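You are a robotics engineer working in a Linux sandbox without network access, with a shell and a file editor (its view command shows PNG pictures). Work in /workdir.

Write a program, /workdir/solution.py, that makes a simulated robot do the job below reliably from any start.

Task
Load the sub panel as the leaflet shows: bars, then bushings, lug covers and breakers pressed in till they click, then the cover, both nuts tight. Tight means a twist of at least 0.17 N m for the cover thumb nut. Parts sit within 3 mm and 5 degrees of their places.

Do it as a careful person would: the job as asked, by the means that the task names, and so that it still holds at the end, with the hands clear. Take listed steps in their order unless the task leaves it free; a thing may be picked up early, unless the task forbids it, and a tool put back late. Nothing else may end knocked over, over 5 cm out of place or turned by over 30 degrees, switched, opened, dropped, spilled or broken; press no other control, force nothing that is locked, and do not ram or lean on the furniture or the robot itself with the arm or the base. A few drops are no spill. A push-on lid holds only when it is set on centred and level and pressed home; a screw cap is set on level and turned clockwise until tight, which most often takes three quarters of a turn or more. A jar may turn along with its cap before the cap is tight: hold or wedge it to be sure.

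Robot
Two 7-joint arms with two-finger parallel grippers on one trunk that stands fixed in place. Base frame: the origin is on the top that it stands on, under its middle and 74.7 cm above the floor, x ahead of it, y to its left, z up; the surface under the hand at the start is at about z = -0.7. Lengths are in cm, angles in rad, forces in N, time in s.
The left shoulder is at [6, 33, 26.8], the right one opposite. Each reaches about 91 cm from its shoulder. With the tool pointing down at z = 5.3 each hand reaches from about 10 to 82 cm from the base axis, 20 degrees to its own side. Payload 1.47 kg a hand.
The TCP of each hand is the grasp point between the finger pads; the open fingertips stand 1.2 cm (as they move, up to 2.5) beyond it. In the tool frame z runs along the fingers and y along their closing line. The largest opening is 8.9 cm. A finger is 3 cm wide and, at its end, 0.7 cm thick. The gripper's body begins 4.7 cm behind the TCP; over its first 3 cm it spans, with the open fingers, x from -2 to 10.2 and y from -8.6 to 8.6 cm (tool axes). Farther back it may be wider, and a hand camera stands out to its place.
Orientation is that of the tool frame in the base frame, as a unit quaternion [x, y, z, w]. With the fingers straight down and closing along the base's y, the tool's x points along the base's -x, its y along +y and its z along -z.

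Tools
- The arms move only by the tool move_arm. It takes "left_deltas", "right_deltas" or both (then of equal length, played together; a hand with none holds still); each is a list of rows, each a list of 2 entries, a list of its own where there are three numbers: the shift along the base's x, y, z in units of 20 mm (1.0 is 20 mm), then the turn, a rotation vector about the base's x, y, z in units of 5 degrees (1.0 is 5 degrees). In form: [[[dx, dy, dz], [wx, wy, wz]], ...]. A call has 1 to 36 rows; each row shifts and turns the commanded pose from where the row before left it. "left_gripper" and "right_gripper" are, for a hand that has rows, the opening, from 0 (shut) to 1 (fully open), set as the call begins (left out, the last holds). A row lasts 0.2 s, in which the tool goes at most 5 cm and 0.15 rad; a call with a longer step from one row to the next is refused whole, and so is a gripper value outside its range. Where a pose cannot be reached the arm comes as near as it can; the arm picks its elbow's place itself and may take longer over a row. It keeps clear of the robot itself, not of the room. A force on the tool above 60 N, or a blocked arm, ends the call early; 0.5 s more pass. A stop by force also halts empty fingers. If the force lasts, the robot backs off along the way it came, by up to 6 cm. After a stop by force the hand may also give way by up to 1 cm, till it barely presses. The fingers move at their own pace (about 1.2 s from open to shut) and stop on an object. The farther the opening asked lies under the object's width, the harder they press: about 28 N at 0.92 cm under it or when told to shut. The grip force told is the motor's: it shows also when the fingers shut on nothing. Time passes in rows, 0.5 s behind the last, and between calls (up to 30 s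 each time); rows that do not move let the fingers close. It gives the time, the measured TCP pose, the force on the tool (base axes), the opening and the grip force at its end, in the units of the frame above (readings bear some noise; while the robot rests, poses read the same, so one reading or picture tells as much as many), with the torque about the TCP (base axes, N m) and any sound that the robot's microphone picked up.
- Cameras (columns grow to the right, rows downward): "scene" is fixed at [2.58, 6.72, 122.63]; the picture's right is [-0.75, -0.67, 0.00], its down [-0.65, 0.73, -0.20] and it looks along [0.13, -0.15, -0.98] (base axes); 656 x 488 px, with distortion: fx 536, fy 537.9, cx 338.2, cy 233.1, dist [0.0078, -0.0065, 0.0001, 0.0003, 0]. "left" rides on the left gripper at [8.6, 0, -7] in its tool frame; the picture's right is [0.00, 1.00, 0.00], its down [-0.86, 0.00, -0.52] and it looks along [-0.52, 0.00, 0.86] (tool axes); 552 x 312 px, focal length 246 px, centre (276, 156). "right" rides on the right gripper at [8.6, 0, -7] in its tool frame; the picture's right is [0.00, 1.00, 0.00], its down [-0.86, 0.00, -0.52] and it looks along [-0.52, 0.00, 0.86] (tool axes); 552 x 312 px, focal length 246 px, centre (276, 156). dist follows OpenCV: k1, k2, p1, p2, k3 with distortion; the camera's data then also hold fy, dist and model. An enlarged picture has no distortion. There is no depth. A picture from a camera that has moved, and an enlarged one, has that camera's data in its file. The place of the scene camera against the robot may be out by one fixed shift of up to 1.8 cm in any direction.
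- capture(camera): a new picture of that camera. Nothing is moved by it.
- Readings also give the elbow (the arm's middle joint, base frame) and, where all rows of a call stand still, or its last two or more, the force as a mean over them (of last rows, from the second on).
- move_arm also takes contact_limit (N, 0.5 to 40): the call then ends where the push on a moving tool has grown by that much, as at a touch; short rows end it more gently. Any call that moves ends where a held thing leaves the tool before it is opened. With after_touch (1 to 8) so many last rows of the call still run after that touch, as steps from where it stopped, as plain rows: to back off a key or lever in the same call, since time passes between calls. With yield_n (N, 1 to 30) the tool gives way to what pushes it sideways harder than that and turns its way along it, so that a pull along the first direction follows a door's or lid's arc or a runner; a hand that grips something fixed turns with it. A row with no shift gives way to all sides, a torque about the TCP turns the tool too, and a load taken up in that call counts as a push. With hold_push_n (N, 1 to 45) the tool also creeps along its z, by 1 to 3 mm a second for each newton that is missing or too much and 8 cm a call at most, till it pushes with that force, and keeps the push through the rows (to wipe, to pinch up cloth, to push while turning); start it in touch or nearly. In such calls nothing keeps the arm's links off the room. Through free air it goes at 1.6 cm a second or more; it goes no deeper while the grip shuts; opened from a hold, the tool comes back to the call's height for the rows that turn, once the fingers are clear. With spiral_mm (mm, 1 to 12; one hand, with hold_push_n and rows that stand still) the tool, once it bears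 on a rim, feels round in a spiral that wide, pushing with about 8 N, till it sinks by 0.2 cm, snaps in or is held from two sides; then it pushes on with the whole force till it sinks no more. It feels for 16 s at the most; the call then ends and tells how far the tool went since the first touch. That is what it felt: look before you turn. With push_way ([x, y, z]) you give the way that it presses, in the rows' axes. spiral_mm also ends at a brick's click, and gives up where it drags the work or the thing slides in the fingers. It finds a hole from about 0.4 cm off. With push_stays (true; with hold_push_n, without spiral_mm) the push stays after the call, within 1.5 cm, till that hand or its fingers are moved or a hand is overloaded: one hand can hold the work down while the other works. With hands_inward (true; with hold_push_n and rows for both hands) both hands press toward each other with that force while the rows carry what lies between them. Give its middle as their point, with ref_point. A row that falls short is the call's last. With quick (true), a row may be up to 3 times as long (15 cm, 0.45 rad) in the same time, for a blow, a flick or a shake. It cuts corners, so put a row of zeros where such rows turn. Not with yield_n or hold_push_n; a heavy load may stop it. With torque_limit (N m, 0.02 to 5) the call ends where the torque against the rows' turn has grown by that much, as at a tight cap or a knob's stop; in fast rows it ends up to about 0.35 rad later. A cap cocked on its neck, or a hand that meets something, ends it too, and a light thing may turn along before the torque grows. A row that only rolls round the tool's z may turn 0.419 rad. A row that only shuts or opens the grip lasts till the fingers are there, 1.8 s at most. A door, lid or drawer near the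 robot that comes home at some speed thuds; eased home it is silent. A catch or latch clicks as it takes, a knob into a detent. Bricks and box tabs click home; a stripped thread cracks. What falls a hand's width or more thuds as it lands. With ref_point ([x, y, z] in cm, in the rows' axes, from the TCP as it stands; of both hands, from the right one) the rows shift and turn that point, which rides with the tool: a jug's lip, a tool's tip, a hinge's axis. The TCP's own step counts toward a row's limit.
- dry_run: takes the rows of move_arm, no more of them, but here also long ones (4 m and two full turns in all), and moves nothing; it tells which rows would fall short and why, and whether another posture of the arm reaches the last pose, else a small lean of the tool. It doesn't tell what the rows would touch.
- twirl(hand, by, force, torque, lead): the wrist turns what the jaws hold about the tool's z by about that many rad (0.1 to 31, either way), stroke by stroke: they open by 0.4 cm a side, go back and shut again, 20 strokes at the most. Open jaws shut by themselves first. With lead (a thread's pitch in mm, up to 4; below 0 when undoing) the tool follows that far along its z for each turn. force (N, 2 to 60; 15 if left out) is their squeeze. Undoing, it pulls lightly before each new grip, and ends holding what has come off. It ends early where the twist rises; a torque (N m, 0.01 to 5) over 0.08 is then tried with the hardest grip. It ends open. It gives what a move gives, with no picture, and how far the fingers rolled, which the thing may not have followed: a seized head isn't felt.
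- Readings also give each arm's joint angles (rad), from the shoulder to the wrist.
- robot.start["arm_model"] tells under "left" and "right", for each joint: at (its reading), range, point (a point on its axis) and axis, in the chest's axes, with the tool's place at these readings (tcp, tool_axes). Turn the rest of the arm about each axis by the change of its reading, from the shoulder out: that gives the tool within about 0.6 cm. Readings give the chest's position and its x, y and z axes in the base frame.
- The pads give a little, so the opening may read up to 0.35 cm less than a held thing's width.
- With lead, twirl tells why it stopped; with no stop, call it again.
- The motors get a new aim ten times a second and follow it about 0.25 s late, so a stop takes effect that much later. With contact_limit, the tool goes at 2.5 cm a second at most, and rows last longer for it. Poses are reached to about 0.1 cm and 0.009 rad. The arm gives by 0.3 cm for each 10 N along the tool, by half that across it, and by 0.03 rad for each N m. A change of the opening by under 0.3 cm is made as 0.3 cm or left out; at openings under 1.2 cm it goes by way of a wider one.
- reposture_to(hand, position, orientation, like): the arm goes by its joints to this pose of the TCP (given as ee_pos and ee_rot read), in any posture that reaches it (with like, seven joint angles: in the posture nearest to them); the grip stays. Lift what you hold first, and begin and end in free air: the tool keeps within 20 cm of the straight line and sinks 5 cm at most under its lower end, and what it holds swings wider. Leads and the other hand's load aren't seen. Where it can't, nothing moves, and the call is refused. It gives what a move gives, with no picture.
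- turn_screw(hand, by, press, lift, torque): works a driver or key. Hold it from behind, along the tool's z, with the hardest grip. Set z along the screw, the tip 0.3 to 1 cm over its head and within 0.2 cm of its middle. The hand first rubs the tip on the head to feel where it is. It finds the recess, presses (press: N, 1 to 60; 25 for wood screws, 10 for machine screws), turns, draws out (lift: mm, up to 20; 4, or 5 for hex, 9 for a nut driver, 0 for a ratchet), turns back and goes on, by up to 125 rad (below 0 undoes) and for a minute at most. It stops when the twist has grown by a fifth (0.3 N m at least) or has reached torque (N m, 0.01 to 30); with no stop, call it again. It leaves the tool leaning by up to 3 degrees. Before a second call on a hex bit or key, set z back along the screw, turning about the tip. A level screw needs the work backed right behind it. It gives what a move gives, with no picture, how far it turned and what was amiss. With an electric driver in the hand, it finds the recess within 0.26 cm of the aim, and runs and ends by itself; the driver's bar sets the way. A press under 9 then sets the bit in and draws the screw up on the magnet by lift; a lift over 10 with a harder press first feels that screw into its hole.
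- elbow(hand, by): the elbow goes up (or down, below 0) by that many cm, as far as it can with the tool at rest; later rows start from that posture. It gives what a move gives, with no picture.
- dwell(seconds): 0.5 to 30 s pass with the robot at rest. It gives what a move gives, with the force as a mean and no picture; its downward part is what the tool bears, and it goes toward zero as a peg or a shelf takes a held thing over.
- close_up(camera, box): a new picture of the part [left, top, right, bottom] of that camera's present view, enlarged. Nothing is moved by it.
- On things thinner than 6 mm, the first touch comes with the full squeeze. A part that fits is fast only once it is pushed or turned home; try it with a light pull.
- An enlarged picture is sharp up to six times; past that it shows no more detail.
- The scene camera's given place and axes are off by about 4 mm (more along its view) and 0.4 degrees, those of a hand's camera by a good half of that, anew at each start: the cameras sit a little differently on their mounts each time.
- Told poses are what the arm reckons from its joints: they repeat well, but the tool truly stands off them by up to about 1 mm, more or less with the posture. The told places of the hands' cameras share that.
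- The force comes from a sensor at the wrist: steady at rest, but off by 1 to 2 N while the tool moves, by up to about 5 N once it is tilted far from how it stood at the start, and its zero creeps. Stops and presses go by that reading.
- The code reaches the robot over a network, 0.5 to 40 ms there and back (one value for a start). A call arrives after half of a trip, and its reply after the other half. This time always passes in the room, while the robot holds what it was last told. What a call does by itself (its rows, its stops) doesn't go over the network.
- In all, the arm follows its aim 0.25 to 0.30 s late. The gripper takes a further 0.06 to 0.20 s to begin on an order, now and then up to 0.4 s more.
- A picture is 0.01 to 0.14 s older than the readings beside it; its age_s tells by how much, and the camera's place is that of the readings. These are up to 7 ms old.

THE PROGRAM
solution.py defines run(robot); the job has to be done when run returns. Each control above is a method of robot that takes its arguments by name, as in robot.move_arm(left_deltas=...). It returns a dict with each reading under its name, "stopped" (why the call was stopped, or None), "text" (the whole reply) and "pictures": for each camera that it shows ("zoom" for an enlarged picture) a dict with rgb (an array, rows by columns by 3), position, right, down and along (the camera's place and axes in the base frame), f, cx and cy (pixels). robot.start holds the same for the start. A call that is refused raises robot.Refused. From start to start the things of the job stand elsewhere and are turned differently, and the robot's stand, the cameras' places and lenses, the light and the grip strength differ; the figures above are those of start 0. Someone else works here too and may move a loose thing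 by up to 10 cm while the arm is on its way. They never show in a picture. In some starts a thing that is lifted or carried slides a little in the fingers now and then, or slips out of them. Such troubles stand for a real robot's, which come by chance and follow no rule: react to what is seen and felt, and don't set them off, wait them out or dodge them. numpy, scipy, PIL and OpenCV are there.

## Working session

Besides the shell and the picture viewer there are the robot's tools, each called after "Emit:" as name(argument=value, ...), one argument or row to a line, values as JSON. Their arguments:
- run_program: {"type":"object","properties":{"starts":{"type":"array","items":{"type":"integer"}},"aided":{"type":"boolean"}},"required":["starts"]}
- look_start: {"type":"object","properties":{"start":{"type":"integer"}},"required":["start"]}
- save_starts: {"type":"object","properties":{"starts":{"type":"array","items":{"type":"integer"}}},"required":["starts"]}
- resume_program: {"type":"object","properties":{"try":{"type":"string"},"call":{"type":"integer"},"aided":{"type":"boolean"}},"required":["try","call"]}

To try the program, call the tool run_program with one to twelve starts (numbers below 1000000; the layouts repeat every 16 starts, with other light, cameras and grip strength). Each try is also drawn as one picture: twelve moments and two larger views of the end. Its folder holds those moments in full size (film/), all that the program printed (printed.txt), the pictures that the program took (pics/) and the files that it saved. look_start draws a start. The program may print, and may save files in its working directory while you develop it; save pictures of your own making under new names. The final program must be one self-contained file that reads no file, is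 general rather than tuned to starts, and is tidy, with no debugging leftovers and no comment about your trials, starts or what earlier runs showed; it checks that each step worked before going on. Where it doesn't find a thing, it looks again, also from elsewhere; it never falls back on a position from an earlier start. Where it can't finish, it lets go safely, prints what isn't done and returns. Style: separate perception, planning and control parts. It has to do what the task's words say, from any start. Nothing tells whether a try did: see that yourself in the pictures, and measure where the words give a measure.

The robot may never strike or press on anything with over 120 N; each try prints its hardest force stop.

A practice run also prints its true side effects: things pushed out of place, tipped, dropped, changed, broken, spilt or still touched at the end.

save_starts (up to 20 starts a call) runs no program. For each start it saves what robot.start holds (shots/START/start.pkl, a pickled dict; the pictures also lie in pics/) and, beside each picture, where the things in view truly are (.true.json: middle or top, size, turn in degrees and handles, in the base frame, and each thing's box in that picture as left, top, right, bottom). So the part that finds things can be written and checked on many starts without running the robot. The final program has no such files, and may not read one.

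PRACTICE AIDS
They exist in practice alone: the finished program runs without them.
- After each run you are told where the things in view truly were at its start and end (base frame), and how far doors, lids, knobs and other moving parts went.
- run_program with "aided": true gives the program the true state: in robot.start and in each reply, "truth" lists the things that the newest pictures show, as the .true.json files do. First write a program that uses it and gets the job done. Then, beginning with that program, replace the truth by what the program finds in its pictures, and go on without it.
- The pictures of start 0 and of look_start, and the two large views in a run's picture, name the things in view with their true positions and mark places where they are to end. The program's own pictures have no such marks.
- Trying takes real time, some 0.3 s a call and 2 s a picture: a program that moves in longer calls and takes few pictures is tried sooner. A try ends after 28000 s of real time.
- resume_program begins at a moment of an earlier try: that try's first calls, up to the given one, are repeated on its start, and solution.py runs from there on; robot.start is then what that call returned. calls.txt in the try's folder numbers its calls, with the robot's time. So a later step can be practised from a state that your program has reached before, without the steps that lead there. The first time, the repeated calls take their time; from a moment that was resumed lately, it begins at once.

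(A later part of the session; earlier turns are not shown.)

```bash
cd /workdir; cat src/f_control.py src/g_skills.py
```

```text
# =============================================================================
# Control: the hands and their cameras
# =============================================================================

GIVE = np.array([0.017, 0.017, 0.033])  # how far the arm yields, in cm to the newton
THREAD_PITCH = 0.1
TIGHT = 0.24    # N m, with a margin over the 0.17 that is asked for


class Rig:
    """The link to the robot, with its newest readings."""

    def __init__(self, robot):
        self.robot, self.reading, self.clicks = robot, robot.start, 0
        self.hands = {name: Hand(self, name) for name in ("left", "right")}

    def call(self, tool, **arguments):
        try:
            reply = getattr(self.robot, tool)(**arguments)
        except self.robot.Refused as refusal:
            raise Refusal(f"{tool} was refused: {refusal}") from None
        if "left_ee_pos" in reply:
            self.reading = reply
        self.clicks += any(line.startswith("heard") and ("snap" in line or "click" in line)
                           for line in reply["text"].splitlines())
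        if "left the tool" in (reply.get("stopped") or ""):
            raise Lost("the part slipped out of the fingers")
        return reply

    def other(self, hand):
        return next(h for h in self.hands.values() if h is not hand)


class Hand:
    """One arm with its gripper and camera."""

    def __init__(self, rig, name):
        self.rig, self.name = rig, name
        self.chain = Chain(rig.reading, name)
        self.lens = Lens()

    def read(self, what):
        return np.array(self.rig.reading[f"{self.name}_{what}"], float)

    @property
    def pose(self):
        pose = shift(*self.read("ee_pos"))
        pose[:3, :3] = Rotation.from_quat(self.read("ee_rot")).as_matrix()
        return pose

    @property
    def posture(self):
        return self.read("joint angles")

    @property
    def opening(self):
        return float(self.read("opening"))

    @property
    def height(self):
        return self.read("ee_pos")[2]

    @property
    def force(self):
        return self.read("wrist_force")

    @property
    def holding(self):
        return self.read("grip_force") > 8 and self.opening > 0.4

    def play(self, steps, opening=None, **options):
        """Run rows given as shifts in cm and rotation vectors in rad."""
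        rows = [[(step[:3] / 2).tolist(), (np.degrees(step[3:]) / 5).tolist()] for step in steps]
        options[f"{self.name}_deltas"] = rows
        if opening is not None:
            options[f"{self.name}_gripper"] = float(np.clip(opening / OPEN, 0, 1))
        return self.rig.call("move_arm", **options)

    def advance(self, goal, pace, **options):
        """Go straight to a pose, at most pace cm a row; tell why it stopped short, if it did."""
        step = gap(self.pose, goal)
        count = int(max(length(step[:3]) / pace, length(step[3:]) / 0.14)) + 1
        for first in range(0, count, 36):
            stopped = self.play([step / count] * min(36, count - first), **options)["stopped"]
            if stopped:
                return stopped
        return None

    def glide(self, goal, pace=2.0):
        """Go straight to a pose through free air."""
        stopped = self.advance(goal, pace)
        if stopped:
            raise Trouble(f"the {self.name} arm was stopped: {stopped}")

    def align(self, goal):
        """Go to a pose, and make up for what the arm stays off it."""
        for _ in range(3):
            if length(gap(self.pose, goal)[:2]) > 0.03 or abs(gap(self.pose, goal)[2]) > 0.1:
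                self.advance(goal, 0.3, contact_limit=8.0)

    def feel(self, goal, limit=6.0, pace=0.15):
        """Go slowly toward a pose till something is in the way; tell how far short it ended."""
        self.advance(goal, pace, contact_limit=limit)
        return self.height - goal[2, 3]

    def bear(self, push, idle):
        """One step toward pushing straight down with a force, and giving way sideways.

        Idle is the force reading in free air. Tells the load that the tool then bears.
        """
        steps = np.zeros((3, 6))
        steps[0, :3] = (self.force - idle - (0, 0, push)) * GIVE
        self.play(steps)
        return self.force - idle

    def sink(self, goal, idle):
        """Bear down lightly while the tool gets nearer to a pose; tell how far short it stays."""
        heights = [np.inf, np.inf, self.height]
        while heights[-3] - heights[-1] > 0.04 and heights[-1] > goal[2, 3]:
            self.bear(4.0, idle)
            heights.append(self.height)
        return heights[-1] - goal[2, 3]

    def spiral(self):
        self.play(np.zeros((6, 6)), hold_push_n=8, spiral_mm=3, push_way=[0, 0, -1])

    def find_way_in(self, goal, lead):
        """Lower the tool lightly toward a pose, and feel round about it till the part goes in.

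        Gives the force reading of the free tool.
        """
        for along in (0, -0.12, 0.12):
            aim = shift(*goal[:2, 0] * along) @ goal
            self.align(raised(aim, lead + 0.3))
            idle = self.force
            self.feel(raised(aim, -0.2), 3.0, 0.06)
            if self.sink(goal, idle) > lead / 2:
                self.spiral()
            if self.sink(goal, idle) < lead / 2:
                return idle
            self.relax(idle)
            self.glide(raised(self.pose, 0.5))
        raise Trouble("the part does not go into its seat")

    def press(self, lowest, idle):
        """Push down harder and harder while the tool is above a height; tell whether something clicked."""
        clicks, load = self.rig.clicks, 0.0
        for _ in range(20):
            if self.rig.clicks == clicks and load < 49 and self.height > lowest:
                load = self.bear(min(load + 8, 53), idle)[2]
        return self.rig.clicks > clicks

    def screw_down(self, goal, thread, width):
        """Turn a nut down its stud, stroke by stroke; tell whether it got tight at its place."""
        tool = raised(goal, thread) @ turn("z", -STROKE / 2)
        stroke = np.array([0, 0, -THREAD_PITCH, 0, 0, -2 * np.pi]) * STROKE / 360
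        for _ in range(45):
            self.set_opening(width + 1.0)
            self.glide(tool)
            self.set_opening(width - 1.2)
            if self.play([stroke / 6] * 6, torque_limit=TIGHT / 2)["stopped"] and self.tighten():
                return tool[2, 3] < goal[2, 3] + thread / 2
            if tool[2, 3] > goal[2, 3]:
                tool = raised(tool, stroke[2])
        return False

    def tighten(self):
        """Twist the gripped nut; tell whether it twice stood up to the full torque."""
        tries = (self.rig.call("twirl", hand=self.name, by=0.6, lead=10 * THREAD_PITCH, torque=TIGHT)
                 for _ in range(2))
        return all("rose to the torque" in (reply["stopped"] or "") for reply in tries)

    def relax(self, idle):
        for _ in range(5):
            if length(self.force - idle) > 2.5:
                self.bear(0, idle)

    def set_opening(self, opening):
        return self.play([np.zeros(6)], opening)

    def swing(self, end, start=None):
        """Go by the joints to a posture, in stretches short enough to foresee."""
        start = self.posture if start is None else start
        pose = self.chain.tool(end[None])[0]
        stretch = np.abs((end - start) * SWEEP).max()
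        if stretch < 1.0:
            try:
                stopped = self.rig.call(
                    "reposture_to", hand=self.name, position=pose[:3, 3].tolist(), like=end.tolist(),
                    orientation=Rotation.from_matrix(pose[:3, :3]).as_quat().tolist())["stopped"]
                if stopped:
                    raise Trouble(f"the {self.name} arm was stopped: {stopped}")
                return
            except Refusal:
                if stretch < 0.15:
                    return self.glide(pose)
        self.swing((start + end) / 2, start)
        self.swing(end, (start + end) / 2)

    def picture(self, window=None):
        """A picture of the whole view, or of a window (left, top, right, bottom) of it."""
        if window is None:
            shot = self.rig.call("capture", camera=self.name)["pictures"][self.name]
        else:
            reply = self.rig.call("close_up", camera=self.name, box=[float(w) for w in window])
            shot = reply["pictures"]["zoom"]
        return View(shot, self.lens, self.pose, self.opening)

    def tiles(self):
        """Four enlarged pictures that make up the whole view."""
        return [self.picture((x, y, x + 276, y + 156)) for y in (0, 156) for x in (0, 276)]

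    def focus(self, shape, margin):
        """An enlarged picture of a shape, with a margin in cm round it."""
        local = moved(inverse(self.pose @ CAMERA), shape.skin(1.0))
        pixels = (276, 156) + 246 * local[:, :2] / np.maximum(local[:, 2:], 2)
        border = 246 * margin / max(2, local[:, 2].mean())
        low, high = (np.clip(p, 0, (552, 312)) for p in (pixels.min(0) - border, pixels.max(0) + border))
        size = np.array([552, 312]) * max(1 / 6, *((high - low) / (552, 312)))
        corner = np.clip((low + high - size) / 2, 0, (552, 312) - size)
        return self.picture((*corner, *(corner + size)))


# =============================================================================
# Control: skills
# =============================================================================

class Skills:
    """Carries out what the planner chose, and checks it by sight and touch.

    Throughout, held is the pose of the gripped part in the tool's frame.
    """

    def __init__(self, rig, planner, scene):
        self.rig, self.planner, self.scene = rig, planner, scene

    def travel(self, hand, posture, part=None, held=None):
        """Bring an arm to a posture by a clear way."""
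        load = Shape() if held is None else part.kind.shape.at(held)
        space = self.planner.space(hand, part, in_transit=True)
        for stop in space.route(hand.posture, posture, cargo_points(hand.opening, load)):
            hand.swing(stop)

    def park(self, hand):
        if np.abs(hand.posture - self.planner.parked[hand]).max() > 0.1:
            self.travel(hand, self.planner.parked[hand])

    def go(self, hand, posture):
        """Bring an empty hand to a posture, with the other arm out of its way."""
        self.park(self.rig.other(hand))
        self.travel(hand, posture)

    def look_around(self, hand, stations):
        """Views from each (eye, target) station that the hand's camera can be brought to."""
        views = []
        for eye, target in stations:
            posture = self.planner.viewpoint(hand, eye, target)
            if posture is not None:
                self.go(hand, posture)
                if hand.opening < OPEN - 0.1:
                    hand.set_opening(OPEN)
                views += hand.tiles()
        return views

    def approach(self, move):
        """Bring the fingers down round the part by sight, and shut them; give its pose as gripped."""
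        hand, part, pose, kind = move.hand, move.part, move.take.pose, move.part.kind
        blockers = self.scene.things(part).near(part.middle, 20)
        views = [hand.focus(kind.shape.at(pose), 2.0)]
        seen_kind, seen = recognise(kind, pose, views[0], blockers)
        self.scene.correct(part, seen_kind, seen)
        if part.kind is not kind or length(gap(pose, seen) * (1, 1, 1, 5, 5, 5)) > 1.2:
            raise Trouble(f"the {kind.name} lies otherwise than was thought")
        for height in (RISE / 2, 0):
            tool = seen @ move.grip.tool
            hand.glide(backed_off(tool, height + RISE / 2))
            if hand.feel(backed_off(tool, height), pace=0.4) > 0.3:
                self.planner.spurned.append(tool)
                raise Lost(f"the fingers met something on their way to the {kind.name}")
            views.append(hand.focus(kind.shape.at(seen), 1.0))
            seen = pinpoint(kind, seen, views, blockers)
        hand.align(seen @ move.grip.tool)
        hand.set_opening(move.grip.width - 1.2)
        return pinpoint(kind, seen, [hand.focus(kind.shape.at(seen), 1.0)], blockers)

    def pick(self, move):
        """Grip and lift the part; give how it is held."""
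        hand, grip, name = move.hand, move.grip, move.part.kind.name
        hand.set_opening(move.take.opening)
        self.go(hand, move.take.posture)
        try:
            pose = self.approach(move)
            held = inverse(hand.pose) @ pose
            if (abs(hand.opening - grip.width + 0.1) > 0.35
                    or hand.feel(backed_off(hand.pose, 2.0), 12.0, 0.3) < -1.0):
                self.planner.spurned.append(hand.pose)
                raise Lost(f"the {name} could not be lifted")
        except Trouble:
            self.let_go(hand, move.take)
            raise
        self.withdraw(hand, move.take)
        return twist(gap(SAME, held @ grip.tool) * (1, 0, 1, 0, 1, 0)) @ inverse(grip.tool)

    def withdraw(self, hand, reach):
        """Back the hand off to the height from which it came down."""
        height = hand.chain.tool(reach.posture[None])[0, 2, 3] - hand.height
        if height > 0.5:
            hand.glide(backed_off(hand.pose, height))

    def let_go(self, hand, reach):
        hand.set_opening(max(reach.opening, hand.opening + 0.4 * hand.holding))
        self.withdraw(hand, reach)

    def set_down(self, move, held, reach):
        """Lower the part till it stands on the table, and let go of it."""
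        hand, part, tool = move.hand, move.part, reach.pose @ inverse(held)
        self.travel(hand, reach.posture, part, held)
        hand.glide(backed_off(tool, RISE))
        short = hand.feel(backed_off(tool, 1.5), 5.0, 0.4) + 1.5
        if short < 1.8:
            short = hand.feel(backed_off(tool, -0.5), 4.0) - 0.5
        if short > 1.2 and reach is not move.take:
            self.scene.strays += box(2, 2, (0, 2.5)).at(shift(*tool[:2, 3], self.scene.table))
            raise Trouble(f"the {part.kind.name} met something above the table")
        part.pose = reach.pose
        self.let_go(hand, reach)

    def measure(self, hand, part, held, goal):
        """How the part is held and where its seat is, seen from one posture."""
        scene, shape, pose = self.scene, part.kind.shape, hand.pose @ held
        view = hand.focus(shape.at(pose), 1.0)
        pose, support = find_in_hand(part.kind, pose, view, scene.things(part).near(pose[:3, 3], 20))
        if not hand.holding:
            raise Lost(f"the {part.kind.name} is no longer in the fingers")
        if support < 0.3:
            raise Trouble(f"the {part.kind.name} does not show in the fingers as it should")
        view = hand.focus(shape.at(goal), 5.0)
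        panel, support = fit(scene.loaded_panel(), scene.panel, [view], (0.2, 0.2, 0.2, 0, 0, 0),
                             shape.at(pose).grown(0.15), 0.3, 0.25)
        if support > 0.3:
            goal = panel @ inverse(scene.panel) @ goal
        return inverse(hand.pose) @ pose, goal

    def present(self, move, held, seat):
        """Bring the part just over its seat, and measure there."""
        hand, part, seen = move.hand, move.part, held
        place = raised(move.leave.pose, -seat.proud)
        beside = shift(*self.scene.panel[:3, 0] * seat.aside) @ place
        self.travel(hand, move.leave.posture, part, held)
        hand.glide(raised(beside, RISE) @ inverse(held))
        for height in (2.3, 1.0) if part.kind is COVER else (1.0,):
            if hand.feel(raised(beside, seat.lead + height) @ inverse(seen), 6.0, 0.4) > 0.5:
                raise Trouble(f"the {part.kind.name} met something above its seat")
            seen, goal = self.measure(hand, part, seen, place)
        slip = np.abs(gap(held @ move.grip.tool, seen @ move.grip.tool))
        if slip[0] > 0.5 or slip[4] > 0.12:
            raise Trouble(f"the {part.kind.name} has moved in the fingers")
        return seen, goal

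    def insert(self, move, held, seat):
        """Set the held part into its seat, press or screw it home, and let go of it."""
        hand, part, clicks = move.hand, move.part, self.rig.clicks
        seen, goal = self.present(move, held, seat)
        tool = goal @ inverse(seen)
        idle = hand.find_way_in(raised(tool, seat.thread), seat.lead - seat.thread)
        home = (not seat.clicks or self.rig.clicks > clicks
                or hand.press((goal @ move.grip.tool)[2, 3] - 0.3, idle))
        hand.relax(idle)
        if not home and not seat.proud:
            raise Trouble(f"the {part.kind.name} does not click in")
        part.pose = goal
        if seat.thread:
            home = hand.screw_down(goal @ move.grip.tool, seat.thread, move.grip.width)
        self.let_go(hand, move.leave)
        if not home and seat.proud:
            hand, home = self.press_home(part)
        self.inspect(hand, part)
        if not home:
            raise Trouble(f"the {part.kind.name} is not home")
        part.seated = True

    def touch(self, move):
        """Set the shut fingertips lightly on the part; give the force reading of the free tool."""
        hand, tool = move.hand, move.take.pose @ move.grip.tool
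        hand.set_opening(0)
        self.go(hand, move.take.posture)
        hand.glide(backed_off(tool, RISE - 1))
        clear = 1.0 - move.grip.lowest(SAME)
        hand.feel(backed_off(tool, clear), pace=0.4)
        idle = hand.force
        if hand.feel(backed_off(tool, -0.4), 4.0) > clear + 0.2:
            self.withdraw(hand, move.take)
            raise Lost(f"the fingertips met something above the {move.part.kind.name}")
        return idle

    def press_home(self, part):
        """Press on a part in its seat; give the hand that did, and whether the part clicked."""
        clicks, moves = self.rig.clicks, self.planner.touches(part, PRESSING)
        if not moves:
            raise Trouble(f"no hand can press on the {part.kind.name}")
        hand, idle = moves[0].hand, self.touch(moves[0])
        home = self.rig.clicks > clicks or hand.press(hand.height - 0.8, idle)
        hand.relax(idle)
        self.withdraw(hand, moves[0].take)
        return hand, home

    def drag(self, move):
        step = gap(move.take.pose, move.leave.pose)
        self.touch(move)
        move.hand.play([step / 20] * 20, hold_push_n=4, push_way=[0, 0, -1])
        move.part.pose = nudged(move.part.pose, step)
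        self.withdraw(move.hand, move.leave)

    def inspect(self, hand, part):
        """Make sure by sight that the part has stayed in its seat."""
        view = hand.focus(part.shape, 1.5)
        if not shows_at(part.kind, part.pose, view, self.scene.things(part).near(part.middle, 20)):
            raise Lost(f"the {part.kind.name} does not show in its seat")

    def perform(self, move, seat):
        """Make one move; if it fails with the part still in the fingers, put the part back."""
        if move.grip in DRAGGING:
            return self.drag(move)
        held = self.pick(move)
        try:
            if move.seats:
                self.insert(move, held, seat)
            else:
                self.set_down(move, held, move.leave)
        except Trouble:
            if move.hand.holding:
                self.planner.spurned.append(move.leave.pose @ move.grip.tool)
            self.withdraw(move.hand, move.leave)
            if move.hand.holding:
                self.set_down(move, held, move.take)
            raise
```

```bash
cd /workdir; cat src/h_job.py; cat dev/t_plan.py dev/lib.py dev/z1.py dev/mk.sh dev/ed.py; ps aux | grep python | head -20
```

```text
# =============================================================================
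# The job
# =============================================================================

# Places over its own half of the table from which each hand overlooks it.
LOOKOUTS = ((16, 62), (48, 60), (52, 30), (20, 16))
WORK_AREA = box((-8, 72), 85, 500)
TRIES = 14


class Job:
    def __init__(self, robot):
        self.rig = Rig(robot)
        self.hands = list(self.rig.hands.values())
        self.scene = Scene()
        self.planner = Planner(self.hands, self.scene)
        self.skills = Skills(self.rig, self.planner, self.scene)

    def overlook(self, height=47):
        """Views of the whole table."""
        views = []
        for hand in self.hands[::-1]:
            side = hand.chain.side
            views += self.skills.look_around(
                hand, [((x, y * side, height), (0.7 * x + 9.6, 0.9 * y * side, 0))
                       for x, y in (*LOOKOUTS, (34 - 14 * side, 0))])
            hand.lens.learn_colours(views)
        return views

    def locate_panel(self):
        """Find the panel and true the cameras on it; give all the views taken."""
        scene = self.scene
        for height in (47, 42, 51):
            try:
                views = self.overlook(height)
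                panel = find_panel(TableMap(views, scene.table, box((-8, 60), 60, 500), 0.5))
                eyes = moved(panel, np.array([(-18, 0, 0), (0, 10, 0), (18, 0, 0), (0, -10, 0)]))
                stations = [self.skills.look_around(hand, [(eye + (height - 9) * UP, panel[:3, 3] + 4 * UP)])
                            for hand in self.hands for eye in eyes]
                scene.panel = calibrate(panel, [station for station in stations if station])
                scene.table = scene.panel[2, 3]
                return sum(stations, views)
            except Trouble as trouble:
                print(f"Looking again: {trouble}.")
        raise Stuck("the panel was not found")

    def survey(self):
        """Find all that is on the table; till then, keep high above it."""
        scene = self.scene
        scene.strays = box((-10, 90), 120, (-5, 11)) + box((49, 90), 120, (0, 28))
        views = self.locate_panel()
        chart = TableMap(views, scene.table, box((-12, 90), 110, 500), 0.5)
        scene.top = chart.table_top()
        scene.fixtures, scene.strays = find_leaflet(chart, scene.footprints()), Shape()
        scene.review(views, WORK_AREA)
        self.search_strays()

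    def search(self, place):
        """Look from several sides at what lies round a place."""
        target, views = np.append(place[:2], self.scene.table), []
        stations = [(target + (x, y, 32), target + (y / 3, x / 3, 0)) for x, y in ((-12, 0), (0, 12), (12, 0), (0, -12))]
        for hand in sorted(self.hands, key=lambda h: abs(length((target - h.chain.shoulder)[:2]) - 35)):
            if len(views) < 12:
                views += self.skills.look_around(hand, stations)
        if views:
            self.scene.review(views, cylinder(*place[:2], 46, (-500, 500)))

    def search_strays(self):
        for patch in self.scene.strays.poses[:8]:
            if self.scene.missing():
                self.search(patch[:3, 3])

    def find(self, kind):
        """The loose parts of a kind. If none is known, look at unknown things, then all over."""
        for height in (None, 42, 51):
            if not self.scene.loose(kind):
                if height:
                    self.scene.review(self.overlook(height), WORK_AREA)
                self.search_strays()
        if not self.scene.loose(kind):
            raise Stuck(f"the {kind.name} was not found")
        return self.scene.loose(kind)

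    def next_move(self, seat):
        """Plan a move toward the seat; if there seems to be none, look again first."""
        parts = self.find(seat.kind)
        try:
            return self.planner.move(parts, seat)
        except Stuck:
            self.search(parts[0].middle)
            parts, self.scene.strays = self.find(seat.kind), Shape()
            return self.planner.move(parts, seat)

    def install(self, seat):
        """Bring a part to its seat, by way of other places on the table where it has to."""
        for _ in range(TRIES):
            move = self.next_move(seat)
            try:
                self.skills.perform(move, seat)
            except Lost as trouble:
                print(f"Looking again: {trouble}.")
                self.scene.parts.remove(move.part)
                self.search(move.hand.pose[:3, 3])
            except Trouble as trouble:
                print(f"Trying again: {trouble}.")
            if move.part.seated:
                return
        raise Stuck(f"the {seat.kind.name} could not be seated")

    def stand_back(self):
        """Leave both hands empty and clear of the work."""
        for hand in self.hands:
            try:
                if hand.holding:
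                    hand.feel(raised(hand.pose, self.scene.table - hand.height), 4.0, 0.3)
                    hand.set_opening(hand.opening + 0.6)
                    hand.glide(backed_off(hand.pose, RISE))
                self.skills.park(hand)
            except Trouble as trouble:
                print(f"The {hand.name} arm stays where it is: {trouble}.")


def run(robot):
    job, to_do = Job(robot), list(SEATS)
    try:
        job.survey()
        while to_do:
            job.install(to_do[0])
            to_do.pop(0)
        print("The panel is loaded and both nuts are tight.")
    except Trouble as trouble:
        print(f"Stopped, because {trouble}. Not fitted: {', '.join(s.kind.name for s in to_do)}.")
    job.stand_back()
from lib import *
cal=load('/workdir/data/cal.pkl')
NAME={'neutral bar':'silver neutral bar','ground bar':'copper ground bar','60 A breaker':'black double breaker','30 A breaker':'gray double breaker','20 A breaker':'gray single breaker','15 A breaker':'black single breaker','GFI breaker':'white single breaker','bushing':'black cable bushing','lug cover':'yellow lug cover','thumb nut':'cover thumb nut','cover':'gray panel cover'}
K={s.kind.name:s.kind for s in SEATS}
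st0=load('/workdir/shots/0/start.pkl')
class R: start=st0
def scene_of(s):
    sc=load(f'/workdir/data/scene{s}.pkl'); P=sc['P']
    L=load(f'/workdir/data/survey{s}.pkl')
    tr=list({(t['name'],tuple(t['centre'])):t for p in L for t in p['st'].get('truth',[])}.values())
    S=Scene(P[2,3],box((-8,76),(P[1,3]-75,P[1,3]+75),500),P,LEAFLET.at(sc['L']))
    for t in tr:
        if t['name'] not in NAME.values(): continue
        k=K[[n for n in NAME if NAME[n]==t['name']][0]]
        c=[T for n,T in sc['parts'] if n==k.name and length((T@k.middle)[:2,3]-t['centre'][:2])<1.5]
        if c and (t['tilt']==90 or k is COVER): T=c[0]
        else: T=shift(*t['centre'][:2],P[2,3])@turn('z',heading(c[0]) if c else t['yaw'])@k.lying(ON_SIDE if t['tilt']==90 else SAME)
        S.parts.append(Part(k,T))
        if k is COVER: S.rest=box(14,7.5,(-3,-0.1)).at(T)
    return S
if __name__=='__main__':
  for s in map(int,sys.argv[1:]):
    S=scene_of(s); rig=Rig(R); pl=Planner(list(rig.hands.values()),S); out=[]; t0=time.time()
    for seat in SEATS:
        c=S.loose(seat.kind)
        if not c: out.append('?'); continue
        part=c[0]; txt=seat.kind.name[:3].replace(' ','')+':'
        try:
            for i in range(4):
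                m=pl.move(c,seat); part=m.part; tilt=np.degrees(np.arccos(-(m.take.pose@m.grip.tool)[2,2].clip(-1,1)))
                txt+='%s%s%.0f '%(m.hand.name[0].upper(),'' if m.seats and part.kind is not COVER else '(w%.0ft%.0f)'%(m.grip.width,tilt),m.cost-m.onward)
                part.pose=S.settled(part.kind,m.leave.pose)
                if m.seats: break
        except Trouble as e: txt+='!!'+str(e)[:14]
        part.pose=S.panel@seat.pose; part.seated=True; out.append(txt.strip())
    print(s,'y%.0f'%S.panel[1,3],'t%.0f'%(time.time()-t0),'|'.join(out),flush=True)
import sys,glob,pickle,time,json
sys.path.insert(0,'/workdir'); sys.path.insert(0,'/workdir/dev')
for _f in sorted(glob.glob('/workdir/src/[a-z]*.py')):
    exec(compile(open(_f).read(),_f,'exec'),globals())
from mont import mont
np.set_printoptions(precision=3,suppress=True,linewidth=170)
def load(f): return pickle.load(open(f,'rb'))
def tool_of(st,h):
    T=shift(*st[h+'_ee_pos']); T[:3,:3]=Rotation.from_quat(st[h+'_ee_rot']).as_matrix(); return T
def views_of(L,fixes):
    out=[]
    for p in L:
        h=p['cam']; v=View(p,fixes[h],tool_of(p['st'],h),p['st'][h+'_opening']); v.tag=p.get('tag'); v.hand=h; v.st=p['st']; out.append(v)
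    return out
def overlay(v,items,blockers=Shape(),s=2,spacing=0.25,crop=None):
    im=cv2.resize(v.rgb,None,fx=s,fy=s,interpolation=cv2.INTER_CUBIC)
    for shape,pose in items:
        p,t=visible_edges(v,shape,pose,blockers,spacing)
        if not len(p): continue
        uv,n=edge_normals(v,moved(pose,p),t@pose[:3,:3].T)
        m,c=nearest_edges(v,uv,n,2)
        for q,mm,cc in zip(uv,m,c):
            x,y=((q+0.5)*s-0.5).round().astype(int)
            cv2.circle(im,(int(x),int(y)),1,(0,255,0) if abs(mm)<1 and cc>0.5 else (255,0,255),-1)
    return im
def p6(T): return np.r_[T[:3,3],np.degrees(Rotation.from_matrix(T[:3,:3]).as_rotvec())]

def survey(s):
    fx={'left':Lens(),'right':Lens()}
    V=views_of(load(f'/workdir/data/survey{s}.pkl'),fx)
    for l in fx.values(): l.learn_colours([v for v in V if v.tag=='survey'])
    tr={(t['name'],tuple(t['centre'])):t for v in V for t in v.st.get('truth',[])}
    return V,fx,list(tr.values())
def shots(run):
    out=[]; import re
    hands={int(a):b for a,b in re.findall(r"\n(\d+) (?:close_up|capture) \{'camera': '(\w+)'",'\n'+open(glob.glob(f'/workdir/runs/{run}*/log.txt')[0]).read())}
    for d in load(glob.glob(f'/workdir/runs/{run}*/shots.pkl')[0]):
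        l=Lens(); l.fix,l.table,l.grey=d['fix'],d['table'],d['grey']; v=View(d['shot'],l,d['tool'],d['opening']); v.call=d['call']; v.opening=d['opening']; v.hand=hands.get(d['call']); v.truth=d.get('truth',[]); v.d=d; v.number=len(out); out.append(v)
    return out
K={s.kind.name:s.kind for s in SEATS}
def scene_ck(f):
    d=load(f); S=Scene(d['table'],Shape(**d['top']),d['panel'],Shape(**d['fixtures']),Shape(**d.get('rest',{})),Shape(**d['strays']),[Part(K[n],T,s) for n,T,s in d['parts']]); return S
def rect(v,pose,z,xr,yr,ppc=60):
    x,y=np.meshgrid(np.arange(*xr,1/ppc),np.arange(yr[1],yr[0],-1/ppc))
    return sample(v.rgb,v.project(moved(pose,np.stack([x,y,0*x+z],-1).reshape(-1,3))).reshape(*x.shape,2))
def planner_ck(run,n):
    f=sorted(glob.glob(f"/workdir/runs/{run}*/[cr][kv]_{n}.pkl"))[0]; S=scene_ck(f)
    class R: start=load(f)['start']
    rig=Rig(R); return S,rig,Planner(list(rig.hands.values()),S)
def reading_at(run,n,rig):
    import re
    t=open(glob.glob(f'/workdir/runs/{run}*/log.txt')[0]).read(); r=dict(rig.reading)
    for blk in re.split(r'\n(?=\d+ [a-z_]+ \{)',t):
        if int(blk.split()[0])<=n:
            for k,v in re.findall(r'\n((?:left|right)_[a-z_ ]+): ([\[\d].*)',blk): r[k]=json.loads(v)
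    rig.reading=r
JOB=[None]; LINES=[]; T0=time.time(); _print=print
def tr(*a):
    LINES.append(' '.join(str(x) for x in a)); open('trace.txt','w').write('\n'.join(LINES)+'\n')
def print(*a,**k):
    flush(); tr('**',*a,'c%d s%d'%(CALLS[0],len(SHOTS))); _print(*a,**k)
def f(v,n=2): return '['+' '.join('%.*f'%(n,x) for x in np.ravel(v))+']'
def wrap(owner,name,after,before=None):
    g=globals() if owner is None else None
    fn=g[name] if g else getattr(owner,name)
    def w(*a,**k):
        c=before(*a,**k) if before else None
        r=fn(*a,**k)
        if after: after(r,c,*a,**k)
        return r
    if g: g[name]=w
    else: setattr(owner,name,w)
LASTFIT=[None]
def _fit(r,c,*a,**k): LASTFIT[0]=r
wrap(None,'fit',_fit)
def _fih(r,c,kind,pose,view,bl):
    a,b=inverse(view.tool)@pose,inverse(view.tool)@r[0]
    tr('  inhand',f(b[:3,3]-a[:3,3]),f(np.degrees(gap(a,b)[3:]),1),'%.2f'%r[1],'s%d'%view.number); SHOTS[view.number]['fits']=[(kind.name,r[0])]; SHOTS[view.number]['prior']=pose
wrap(None,'find_in_hand',_fih)
def _meas(r,c,sk,hand,part,held,goal):
    P=r[1]@inverse(goal)@sk.scene.panel; SHOTS[-1]['fits']=[(part.kind.name,hand.pose@r[0]),('panel',P)]; LINES[-1]+=' panel '+f(gap(goal,r[1])[:3]@hand.pose[:3,:3])+' %.2f'%LASTFIT[0][1]
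wrap(Skills,'measure',_meas)
def _rec0(kind,pose,view,bl): SHOTS[view.number]['fits']=[(kind.name,pose)]; SHOTS[view.number]['prior']=pose
def _recog(r,c,kind,pose,view,bl):
    SHOTS[view.number]['fits']=[(r[0].name,r[1])]; g=gap(pose,r[1]); tr('  seen',f(g[:3]),f(np.degrees(g[3:]),0),'s%d'%view.number,'' if r[0] is kind else 'AS '+r[0].name)
wrap(None,'recognise',_recog,_rec0)
def _pin(r,c,kind,pose,views,bl):
    SHOTS[-1]['fits']=[(kind.name,r)]; LINES[-1]+=' '+f(gap(pose,r)[:3])+'%.2f'%LASTFIT[0][1]
wrap(None,'pinpoint',_pin)
def _shows(r,c,kind,pose,view,bl):
    flush(); SHOTS[-1]['fits']=[(kind.name,LASTFIT[0][0])]; SHOTS[-1]['prior']=pose; m=(pose@kind.middle)[:3,3]
    tr('  shows',r,f(gap(pose,LASTFIT[0][0])[:3]),'%.2f'%LASTFIT[0][1],'s%d'%view.number,[(f(np.array(t['centre'])-m,1),t.get('tilt')) for t in TRUTH[0] if length(np.array(t['centre'])-m)<1.5])
wrap(None,'shows_at',_shows)
GOAL=[np.eye(4)]; BUF=[]
def _fw0(hand,goal,lead): GOAL[0]=goal; BUF.clear()
def flush(*a,**k):
    if BUF: tr('   ',' '.join(BUF)[:900]); BUF.clear()
wrap(Hand,'find_way_in',lambda *a:BUF.append('|'),_fw0)
def _bear(r,c,hand,push,idle):
    d=gap(GOAL[0],hand.pose)[:3]; BUF.append('%.2f/%.0f%s%s'%(d[2],r[2],'(%.0f)'%length(r[:2]) if length(r[:2])>4 else '','!' if hand.rig.clicks>c else ''))
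wrap(Hand,'bear',_bear,lambda hand,*a:hand.rig.clicks)
def _feel(r,c,hand,goal,limit=6,pace=0):
    if limit==3.0:
        d=gap(GOAL[0],hand.pose)[:3]; BUF.append('[%.2f,%.2f>%.2f]'%(*d[:2]@GOAL[0][:2,:2],d[2]))
wrap(Hand,'feel',_feel)
TRUTH=[[]]
def _tr(r,c,rig,tool,**k):
    if 'truth' in r: TRUTH[0]=r['truth']
    if tool=='twirl': BUF.append('twirl:%s/%s'%(r.get('fingers rolled'),(r['stopped'] or 'None')[:28]))
    for l in r['text'].splitlines():
        if l.startswith('heard') and 'snap' not in l: flush(); tr('  ',l,'c%d'%CALLS[0])
wrap(Rig,'call',_tr)
def _pic(r,c,*a): SHOTS[-1]['truth']=TRUTH[0]
wrap(Hand,'picture',_pic)
def _perf0(sk,m,seat):
    flush(); t=m.take.pose@m.grip.tool; pickle.dump(state(JOB[0]),open('ck_%d.pkl'%CALLS[0],'wb'))
    tr(m.part.kind.name,m.hand.name,'SEAT' if m.seats else 'to '+f(m.leave.pose[:2,3],0)+'up%.0f'%m.leave.pose[2,2],'from',f(m.part.middle,1),'up%.1f'%m.part.pose[2,2],'w%.1f tilt%.0f cost%.0f'%(m.grip.width,np.degrees(np.arccos(-t[2,2].clip(-1,1))),m.cost),'c%d t%.0f'%(CALLS[0],time.time()-T0))
wrap(Skills,'perform',flush,_perf0)
def _sp(r,c,hand):
    d=gap(GOAL[0],hand.pose)[:3]; BUF.append('spiral[%.2f,%.2f>%.2f]'%(*d[:2]@GOAL[0][:2,:2],d[2]))
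wrap(Hand,'spiral',_sp)
wrap(Skills,'press_home',None,lambda *a:BUF.append('FINGERTIP'))
wrap(Hand,'screw_down',lambda r,c,hand,goal,*w:BUF.append('screwed %s strokes %d z%.2f'%(r,(CALLS[0]-c)//4,hand.height-goal[2,3])),lambda *a:CALLS[0])
def _rv0(S,views,area):
    if S.top is not None: pickle.dump(dict(state(JOB[0]),views=[v.number for v in views],area=vars(area)),open('rv_%d.pkl'%CALLS[0],'wb'))
    return list(S.parts)
def _rv(r,c,S,views,area):
    tr('  review',f(area.poses[0,:2,3],0),'c%d t%.0f'%(CALLS[0],time.time()-T0),'gone',[p.kind.name for p in c if p not in S.parts],'new',[p.kind.name+f(p.middle,1)+'up%.1f'%p.pose[2,2] for p in S.parts if p not in c] if c else '','missing',[k.name for k in S.missing()],'strays',len(S.strays.poses))
wrap(Scene,'review',_rv,_rv0)
def _ji(r,c,job,robot): JOB[0]=job; START[0]=START[0] or robot.start
wrap(Job,'__init__',_ji)
def _srch(job,place): tr('  search',f(place,1))
wrap(Job,'search',None,_srch)
_run=run
def run(robot):
    try:
        _run(robot); job=JOB[0]; P=job.scene.panel
        for h in job.hands:
            q=job.planner.viewpoint(h,P[:3,3]+(0,0,38),P[:3,3]+(0,0,9)) if P is not None else None
            if q is not None: job.skills.go(h,q); cv2.imwrite('end.png',h.focus(CASE.at(P),2).rgb[...,::-1]); job.stand_back(); break
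    finally: flush(); tr('end c%d t%.0f sim%.0f'%(CALLS[0],time.time()-T0,JOB[0].rig.reading['time'])); finish()
def resume(robot,ck):
    job=begin(robot,ck); to_do=list(SEATS)[sum(p.seated for p in job.scene.parts):]
    try:
        while to_do: job.install(to_do[0]); to_do.pop(0)
        print('done')
    except Trouble as e: print('FAILED',e)
    finally: flush(); finish()
    job.stand_back()
#!/bin/bash
cd /workdir
if [ -n "$1" ]; then cat src/[a-z]*.py dev/harness.py "$@" > solution.py; else cat src/[a-z]*.py > solution.py; fi
python3 -m pyflakes solution.py 2>/dev/null || python3 -m py_compile solution.py
def sub(p,a,b):
    import glob
    p=p if '/' in p else glob.glob('/workdir/src/'+p+'*')[0]
    s=open(p).read(); assert s.count(a)==1,(p,a,s.count(a)); open(p,'w').write(s.replace(a,b))
def between(p,a,z,b):
    """replace from the start of a up to (not including) z"""
    import glob
    p=p if '/' in p else glob.glob('/workdir/src/'+p+'*')[0]
    s=open(p).read(); assert s.count(a)==1,(p,a,s.count(a)); i=s.index(a); j=s.index(z,i+1) if z else len(s); open(p,'w').write(s[:i]+b+s[j:])
agent     4886  0.0  0.0   3528  2412 ?        S    11:53   0:00 xargs -P 8 -n 1 python3 t_plan.py
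agent     5132  0.0  0.0   4320  2700 ?        S    12:03   0:00 grep python
```

```bash
sleep 100; cd /workdir; cat /tmp/bash_jobs.1000/cf62995d8266/stdout /tmp/bash_jobs.1000/cf62995d8266/stderr; cat dev/harness.py; ps aux | grep t_plan
```

```text
2
16 y-3 t219 neu:R9|gro:R10|bus:L8|bus:R13|lug:L7|lug:L(w2t45)12 L8|60:R(w6t60)12 R(w8t45)6 R4|20:R(w8t45)6 R(w8t45)8 R10|15:R(w8t45)6 R7|30:R(w8t45)7 R4|GFI:R(w8t30)14 R9|15:L(w8t30)9 L10|cov:L(w5t8)12|thu:R7|thu:R(w3t8)12 R11
17 y-8 t271 neu:R9|gro:R14|bus:L9|bus:L11|lug:L(w2t22)7 L7|lug:L(w2t15)13 L6|60:R(w8t45)11 R4|20:R(w8t45)12 R7|15:R(w8t45)7 R9|30:L(w8t15)7 L(w8t45)6 L5|GFI:L(w8t30)9 L8|15:R(w8t45)5 L(w8t30)12 L8|cov:R(w5t6)11|thu:L5|thu:R11
18 y15 t329 neu:R9|gro:R11|bus:R12|bus:R(w3t30)12 R11|lug:L11|lug:L(w2t30)16 L12|60:R(w8t60)7 R8|20:L(w8t30)8 R9|15:R(w8t45)7 R7|30:L(w8t30)8 R4|GFI:R(w8t30)18 R7|15:R(w8t45)6 R(w8t30)10 L7|cov:L(w5t11)10|thu:L(w3t45)10 L9|thu:!!no hand can ge
19 y25 t537 neu:L12|gro:L16|bus:L8|bus:L19|lug:L12|lug:L22|60:L(w8t45)7 L9|20:L(w8t15)7 R(w8t45)6 L12|15:L(w8t30)7 R10|30:L(w6t0)7 L(w8t45)7 R6|GFI:R(w8t0)6 R(w8t45)6 R7|15:L(w8t0)4 L(w8t45)7 R7|cov:L(w5t7)11|thu:L7|thu:L10
20 y0 t268 neu:R12|gro:R9|bus:L8|bus:L10|lug:L8|lug:R7|60:L(w6t0)10 L(w8t45)6 L4|20:L(w8t30)10 L(w8t30)9 L7|15:R(w8t30)11 R7|30:R(w8t45)7 R4|GFI:R(w8t45)7 R9|15:L(w8t30)12 L7|cov:L(w5t11)10|thu:L6|?
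21 y14 t560 neu:L10|gro:R9|bus:L8|bus:L15|lug:L10|lug:R10|60:R(w8t45)6 R5|20:L(w8t15)9 R(w8t45)7 R7|15:L(w6t0)6 R(w8t45)7 R7|30:R(w8t30)4 L(w8t45)7 L5|GFI:R(w8t45)7 R7|15:R(w8t45)5 R(w8t30)10 R7|cov:L(w5t5)9|thu:L(w3t7)11 L6|thu:!!no hand can ge
22 y-15 t232 neu:R9|gro:R13|bus:R11|bus:R15|lug:L8|lug:L5|60:R(w8t60)7 R4|20:R(w8t15)10 R(w8t45)7 R8|15:R(w4t60)11 R9|30:R(w8t45)9 R8|GFI:R(w8t30)7 R12|15:R(w8t45)7 R(w8t30)8 R12|cov:R(w5t10)10|thu:R5|thu:R13
23 y-1 t326 neu:R13|gro:R9|bus:R8|bus:L(w3t45)12 L10|lug:R8|lug:R(w2t15)10 R7|60:L(w8t15)9 L(w8t45)7 L6|20:L(w8t30)12 L8|15:R(w8t45)6 R7|30:R(w8t30)17 R4|GFI:R(w8t30)7 R7|15:R(w8t0)7 R(w8t45)7 R7|cov:L(w5t10)10|thu:L6|thu:L(w3t8)10 L6
24 y-24 t125 neu:R13|gro:R15|bus:R14|bus:L(w3t45)12 R17|lug:L8|lug:R(w2t52)12 L6|60:R(w8t30)7 R8|20:R(w8t30)8 R12|15:R12|30:R(w8t45)6 R12|GFI:R(w8t45)7 R15|15:R(w8t45)7 R14|cov:L(w5t14)15|thu:R5|thu:!!no hand reache
25 y13 t292 neu:R(w1t0)11 R9|gro:R10|bus:R11|bus:L19|lug:R10|lug:L12|60:R(w8t30)7 R6|20:L(w6t30)9 R(w8t45)7 R9|15:R(w8t60)8 R7|30:R(w8t60)9 R4|GFI:R(w8t60)14 L7|15:R(w8t0)9 R(w8t45)8 L7|cov:L(w5t8)9|thu:R8|thu:L6
26 y2 t254 neu:R9|gro:R21|bus:L8|bus:R10|lug:L9|lug:R(w2t8)10 R7|60:L(w6t0)7 L(w8t45)6 L5|20:L(w8t15)10 L(w8t60)9 L9|15:R14|30:R(w8t45)6 R6|GFI:R(w8t45)6 R7|15:R(w8t45)9 R9|cov:L(w5t11)10|thu:L5|thu:L8
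27 y-17 t232 neu:R10|gro:R26|bus:L12|bus:R17|lug:R8|lug:R6|60:L(w6t30)10 L(w8t45)6 L4|20:R(w8t30)7 R9|15:R(w8t45)6 R10|30:R(w8t0)8 R(w8t45)6 R8|GFI:R(w8t45)8 R13|15:R(w8t45)7 R13|cov:R(w5t7)12|thu:L6|thu:R(w3t8)11 R13
28 y-7 t223 neu:R10|gro:R10|bus:L10|bus:R13|lug:L8|lug:R9|60:R(w8t30)9 R(w8t45)7 R6|20:L(w8t45)17 L7|15:R(w8t45)8 R7|30:L(w6t30)6 L(w8t45)6 L4|GFI:R(w4t60)11 R8|15:R(w8t45)14 R11|cov:L(w5t5)9|thu:R6|thu:R(w3t8)12 R13
29 y-24 t114 neu:R11|gro:R18|bus:R14|bus:L(w3t45)14 R16|lug:L9|lug:R10|60:R(w8t45)6 R7|20:R(w8t30)10 R11|15:R(w8t45)6 R11|30:L(w8t30)17 L7|GFI:R(w8t45)10 R11|15:R(w8t45)16 R13|cov:R(w5t13)11|thu:R5|thu:R11
30 y13 t122 neu:L10|gro:R10|bus:L9|bus:L20|lug:R10|lug:L(w2t30)7 L11|60:R(w8t45)6 R5|20:R(w8t45)8 R10|15:R(w8t30)7 R7|30:R(w8t30)9 R5|GFI:L(w8t45)9 L7|15:R(w8t30)10 R7|cov:L(w5t8)12|thu:L7|thu:L11
31 y19 t162 neu:R10|gro:L18|bus:L9|bus:L16|lug:L14|lug:L12|60:R(w8t0)6 R(w8t45)6 L10|20:R(w8t45)7 R(w8t45)7 L13|15:L(w8t45)9 L12|30:R(w8t30)9 R5|GFI:L(w8t60)8 R7|15:L(w8t0)5 R(w8t45)6 R7|cov:L(w5t7)16|thu:L19|thu:L(w3t15)9 L9

real	10m13.785s
user	19m3.394s
sys	0m6.528s
# ---- dev harness
import pickle, time, os, re
np.set_printoptions(precision=2,suppress=True,linewidth=170)
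K={s.kind.name:s.kind for s in SEATS}
SHOTS=[]; CALLS=[0]; VERBOSE=[False]; LOGF=[]
_vinit=View.__init__
def _rec(self,shot,lens,tool,opening):
    _vinit(self,shot,lens,tool,opening); self.number=len(SHOTS)
    SHOTS.append(dict(shot=dict(shot),fix=lens.fix,table=lens.table,grey=lens.grey,tool=tool,opening=opening,call=CALLS[0]))
View.__init__=_rec
_call=Rig.call
def _logged(self,tool,**a):
    try: r=_call(self,tool,**a)
    except Trouble as e:
        CALLS[0]+=1; LOGF.append('%d %s %s\n   %s'%(CALLS[0],tool,{k:v for k,v in a.items() if 'deltas' not in k},self.reading.get('text','')+'\nstopped RAISED '+str(e))); raise
    CALLS[0]+=1
    LOGF.append('%d %s %s\n   %s'%(CALLS[0],tool,{k:v for k,v in a.items() if 'deltas' not in k},r['text']))
    return r
Rig.call=_logged
def p6(T): return np.r_[T[:3,3],np.degrees(Rotation.from_matrix(T[:3,:3]).as_rotvec())]
def state(job):
    S=job.scene
    return dict(start={k:v for k,v in START[0].items() if k!='pictures'},lens={h.name:vars(h.lens) for h in job.hands},table=S.table,top=vars(S.top),panel=S.panel,
      fixtures=vars(S.fixtures),strays=vars(S.strays),rest=vars(S.rest),parts=[(p.kind.name,p.pose,p.seated) for p in S.parts],call=CALLS[0])
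def checkpoint(job,name):
    pickle.dump(state(job),open('ck_%s.pkl'%name,'wb')); print('checkpoint',name,'call',CALLS[0],'t %.0f'%job.rig.reading['time'])
START=[None]
def begin(robot,ck=None):
    if ck is None:
        START[0]=robot.start; return Job(robot)
    d=pickle.load(open(ck,'rb')); now=robot.start; START[0]=d['start']
    class Proxy:
        start=d['start']
        def __getattr__(s,n): return getattr(robot,n)
    job=Job(Proxy()); CALLS[0]=d['call']
    job.rig.reading=now if 'left_ee_pos' in now else robot.dwell(seconds=0.5)
    for h in job.hands: vars(h.lens).update(d['lens'][h.name])
    S=job.scene; S.table,S.top,S.panel=d['table'],Shape(**d['top']),d['panel']
    S.fixtures=Shape(**d['fixtures']); S.strays=Shape(**d['strays']); S.rest=Shape(**d.get('rest',{})); S.parts[:]=[Part(K[n],T,s) for n,T,s in d['parts']]
    return job
def finish(first=0):
    pickle.dump(SHOTS[first:],open('shots.pkl','wb')); open('log.txt','w').write('\n'.join(LOGF))
def brief(job,hand,tag=''):
    r=job.rig.reading; t=r['text']
    print(tag,'F',np.array(r[hand.name+'_wrist_force']),'open',r[hand.name+'_opening'],'stop:',r['stopped'],'| sound:',r.get('sound'))
agent     5155  0.0  0.0   4320  2612 ?        S    12:05   0:00 grep t_plan
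```

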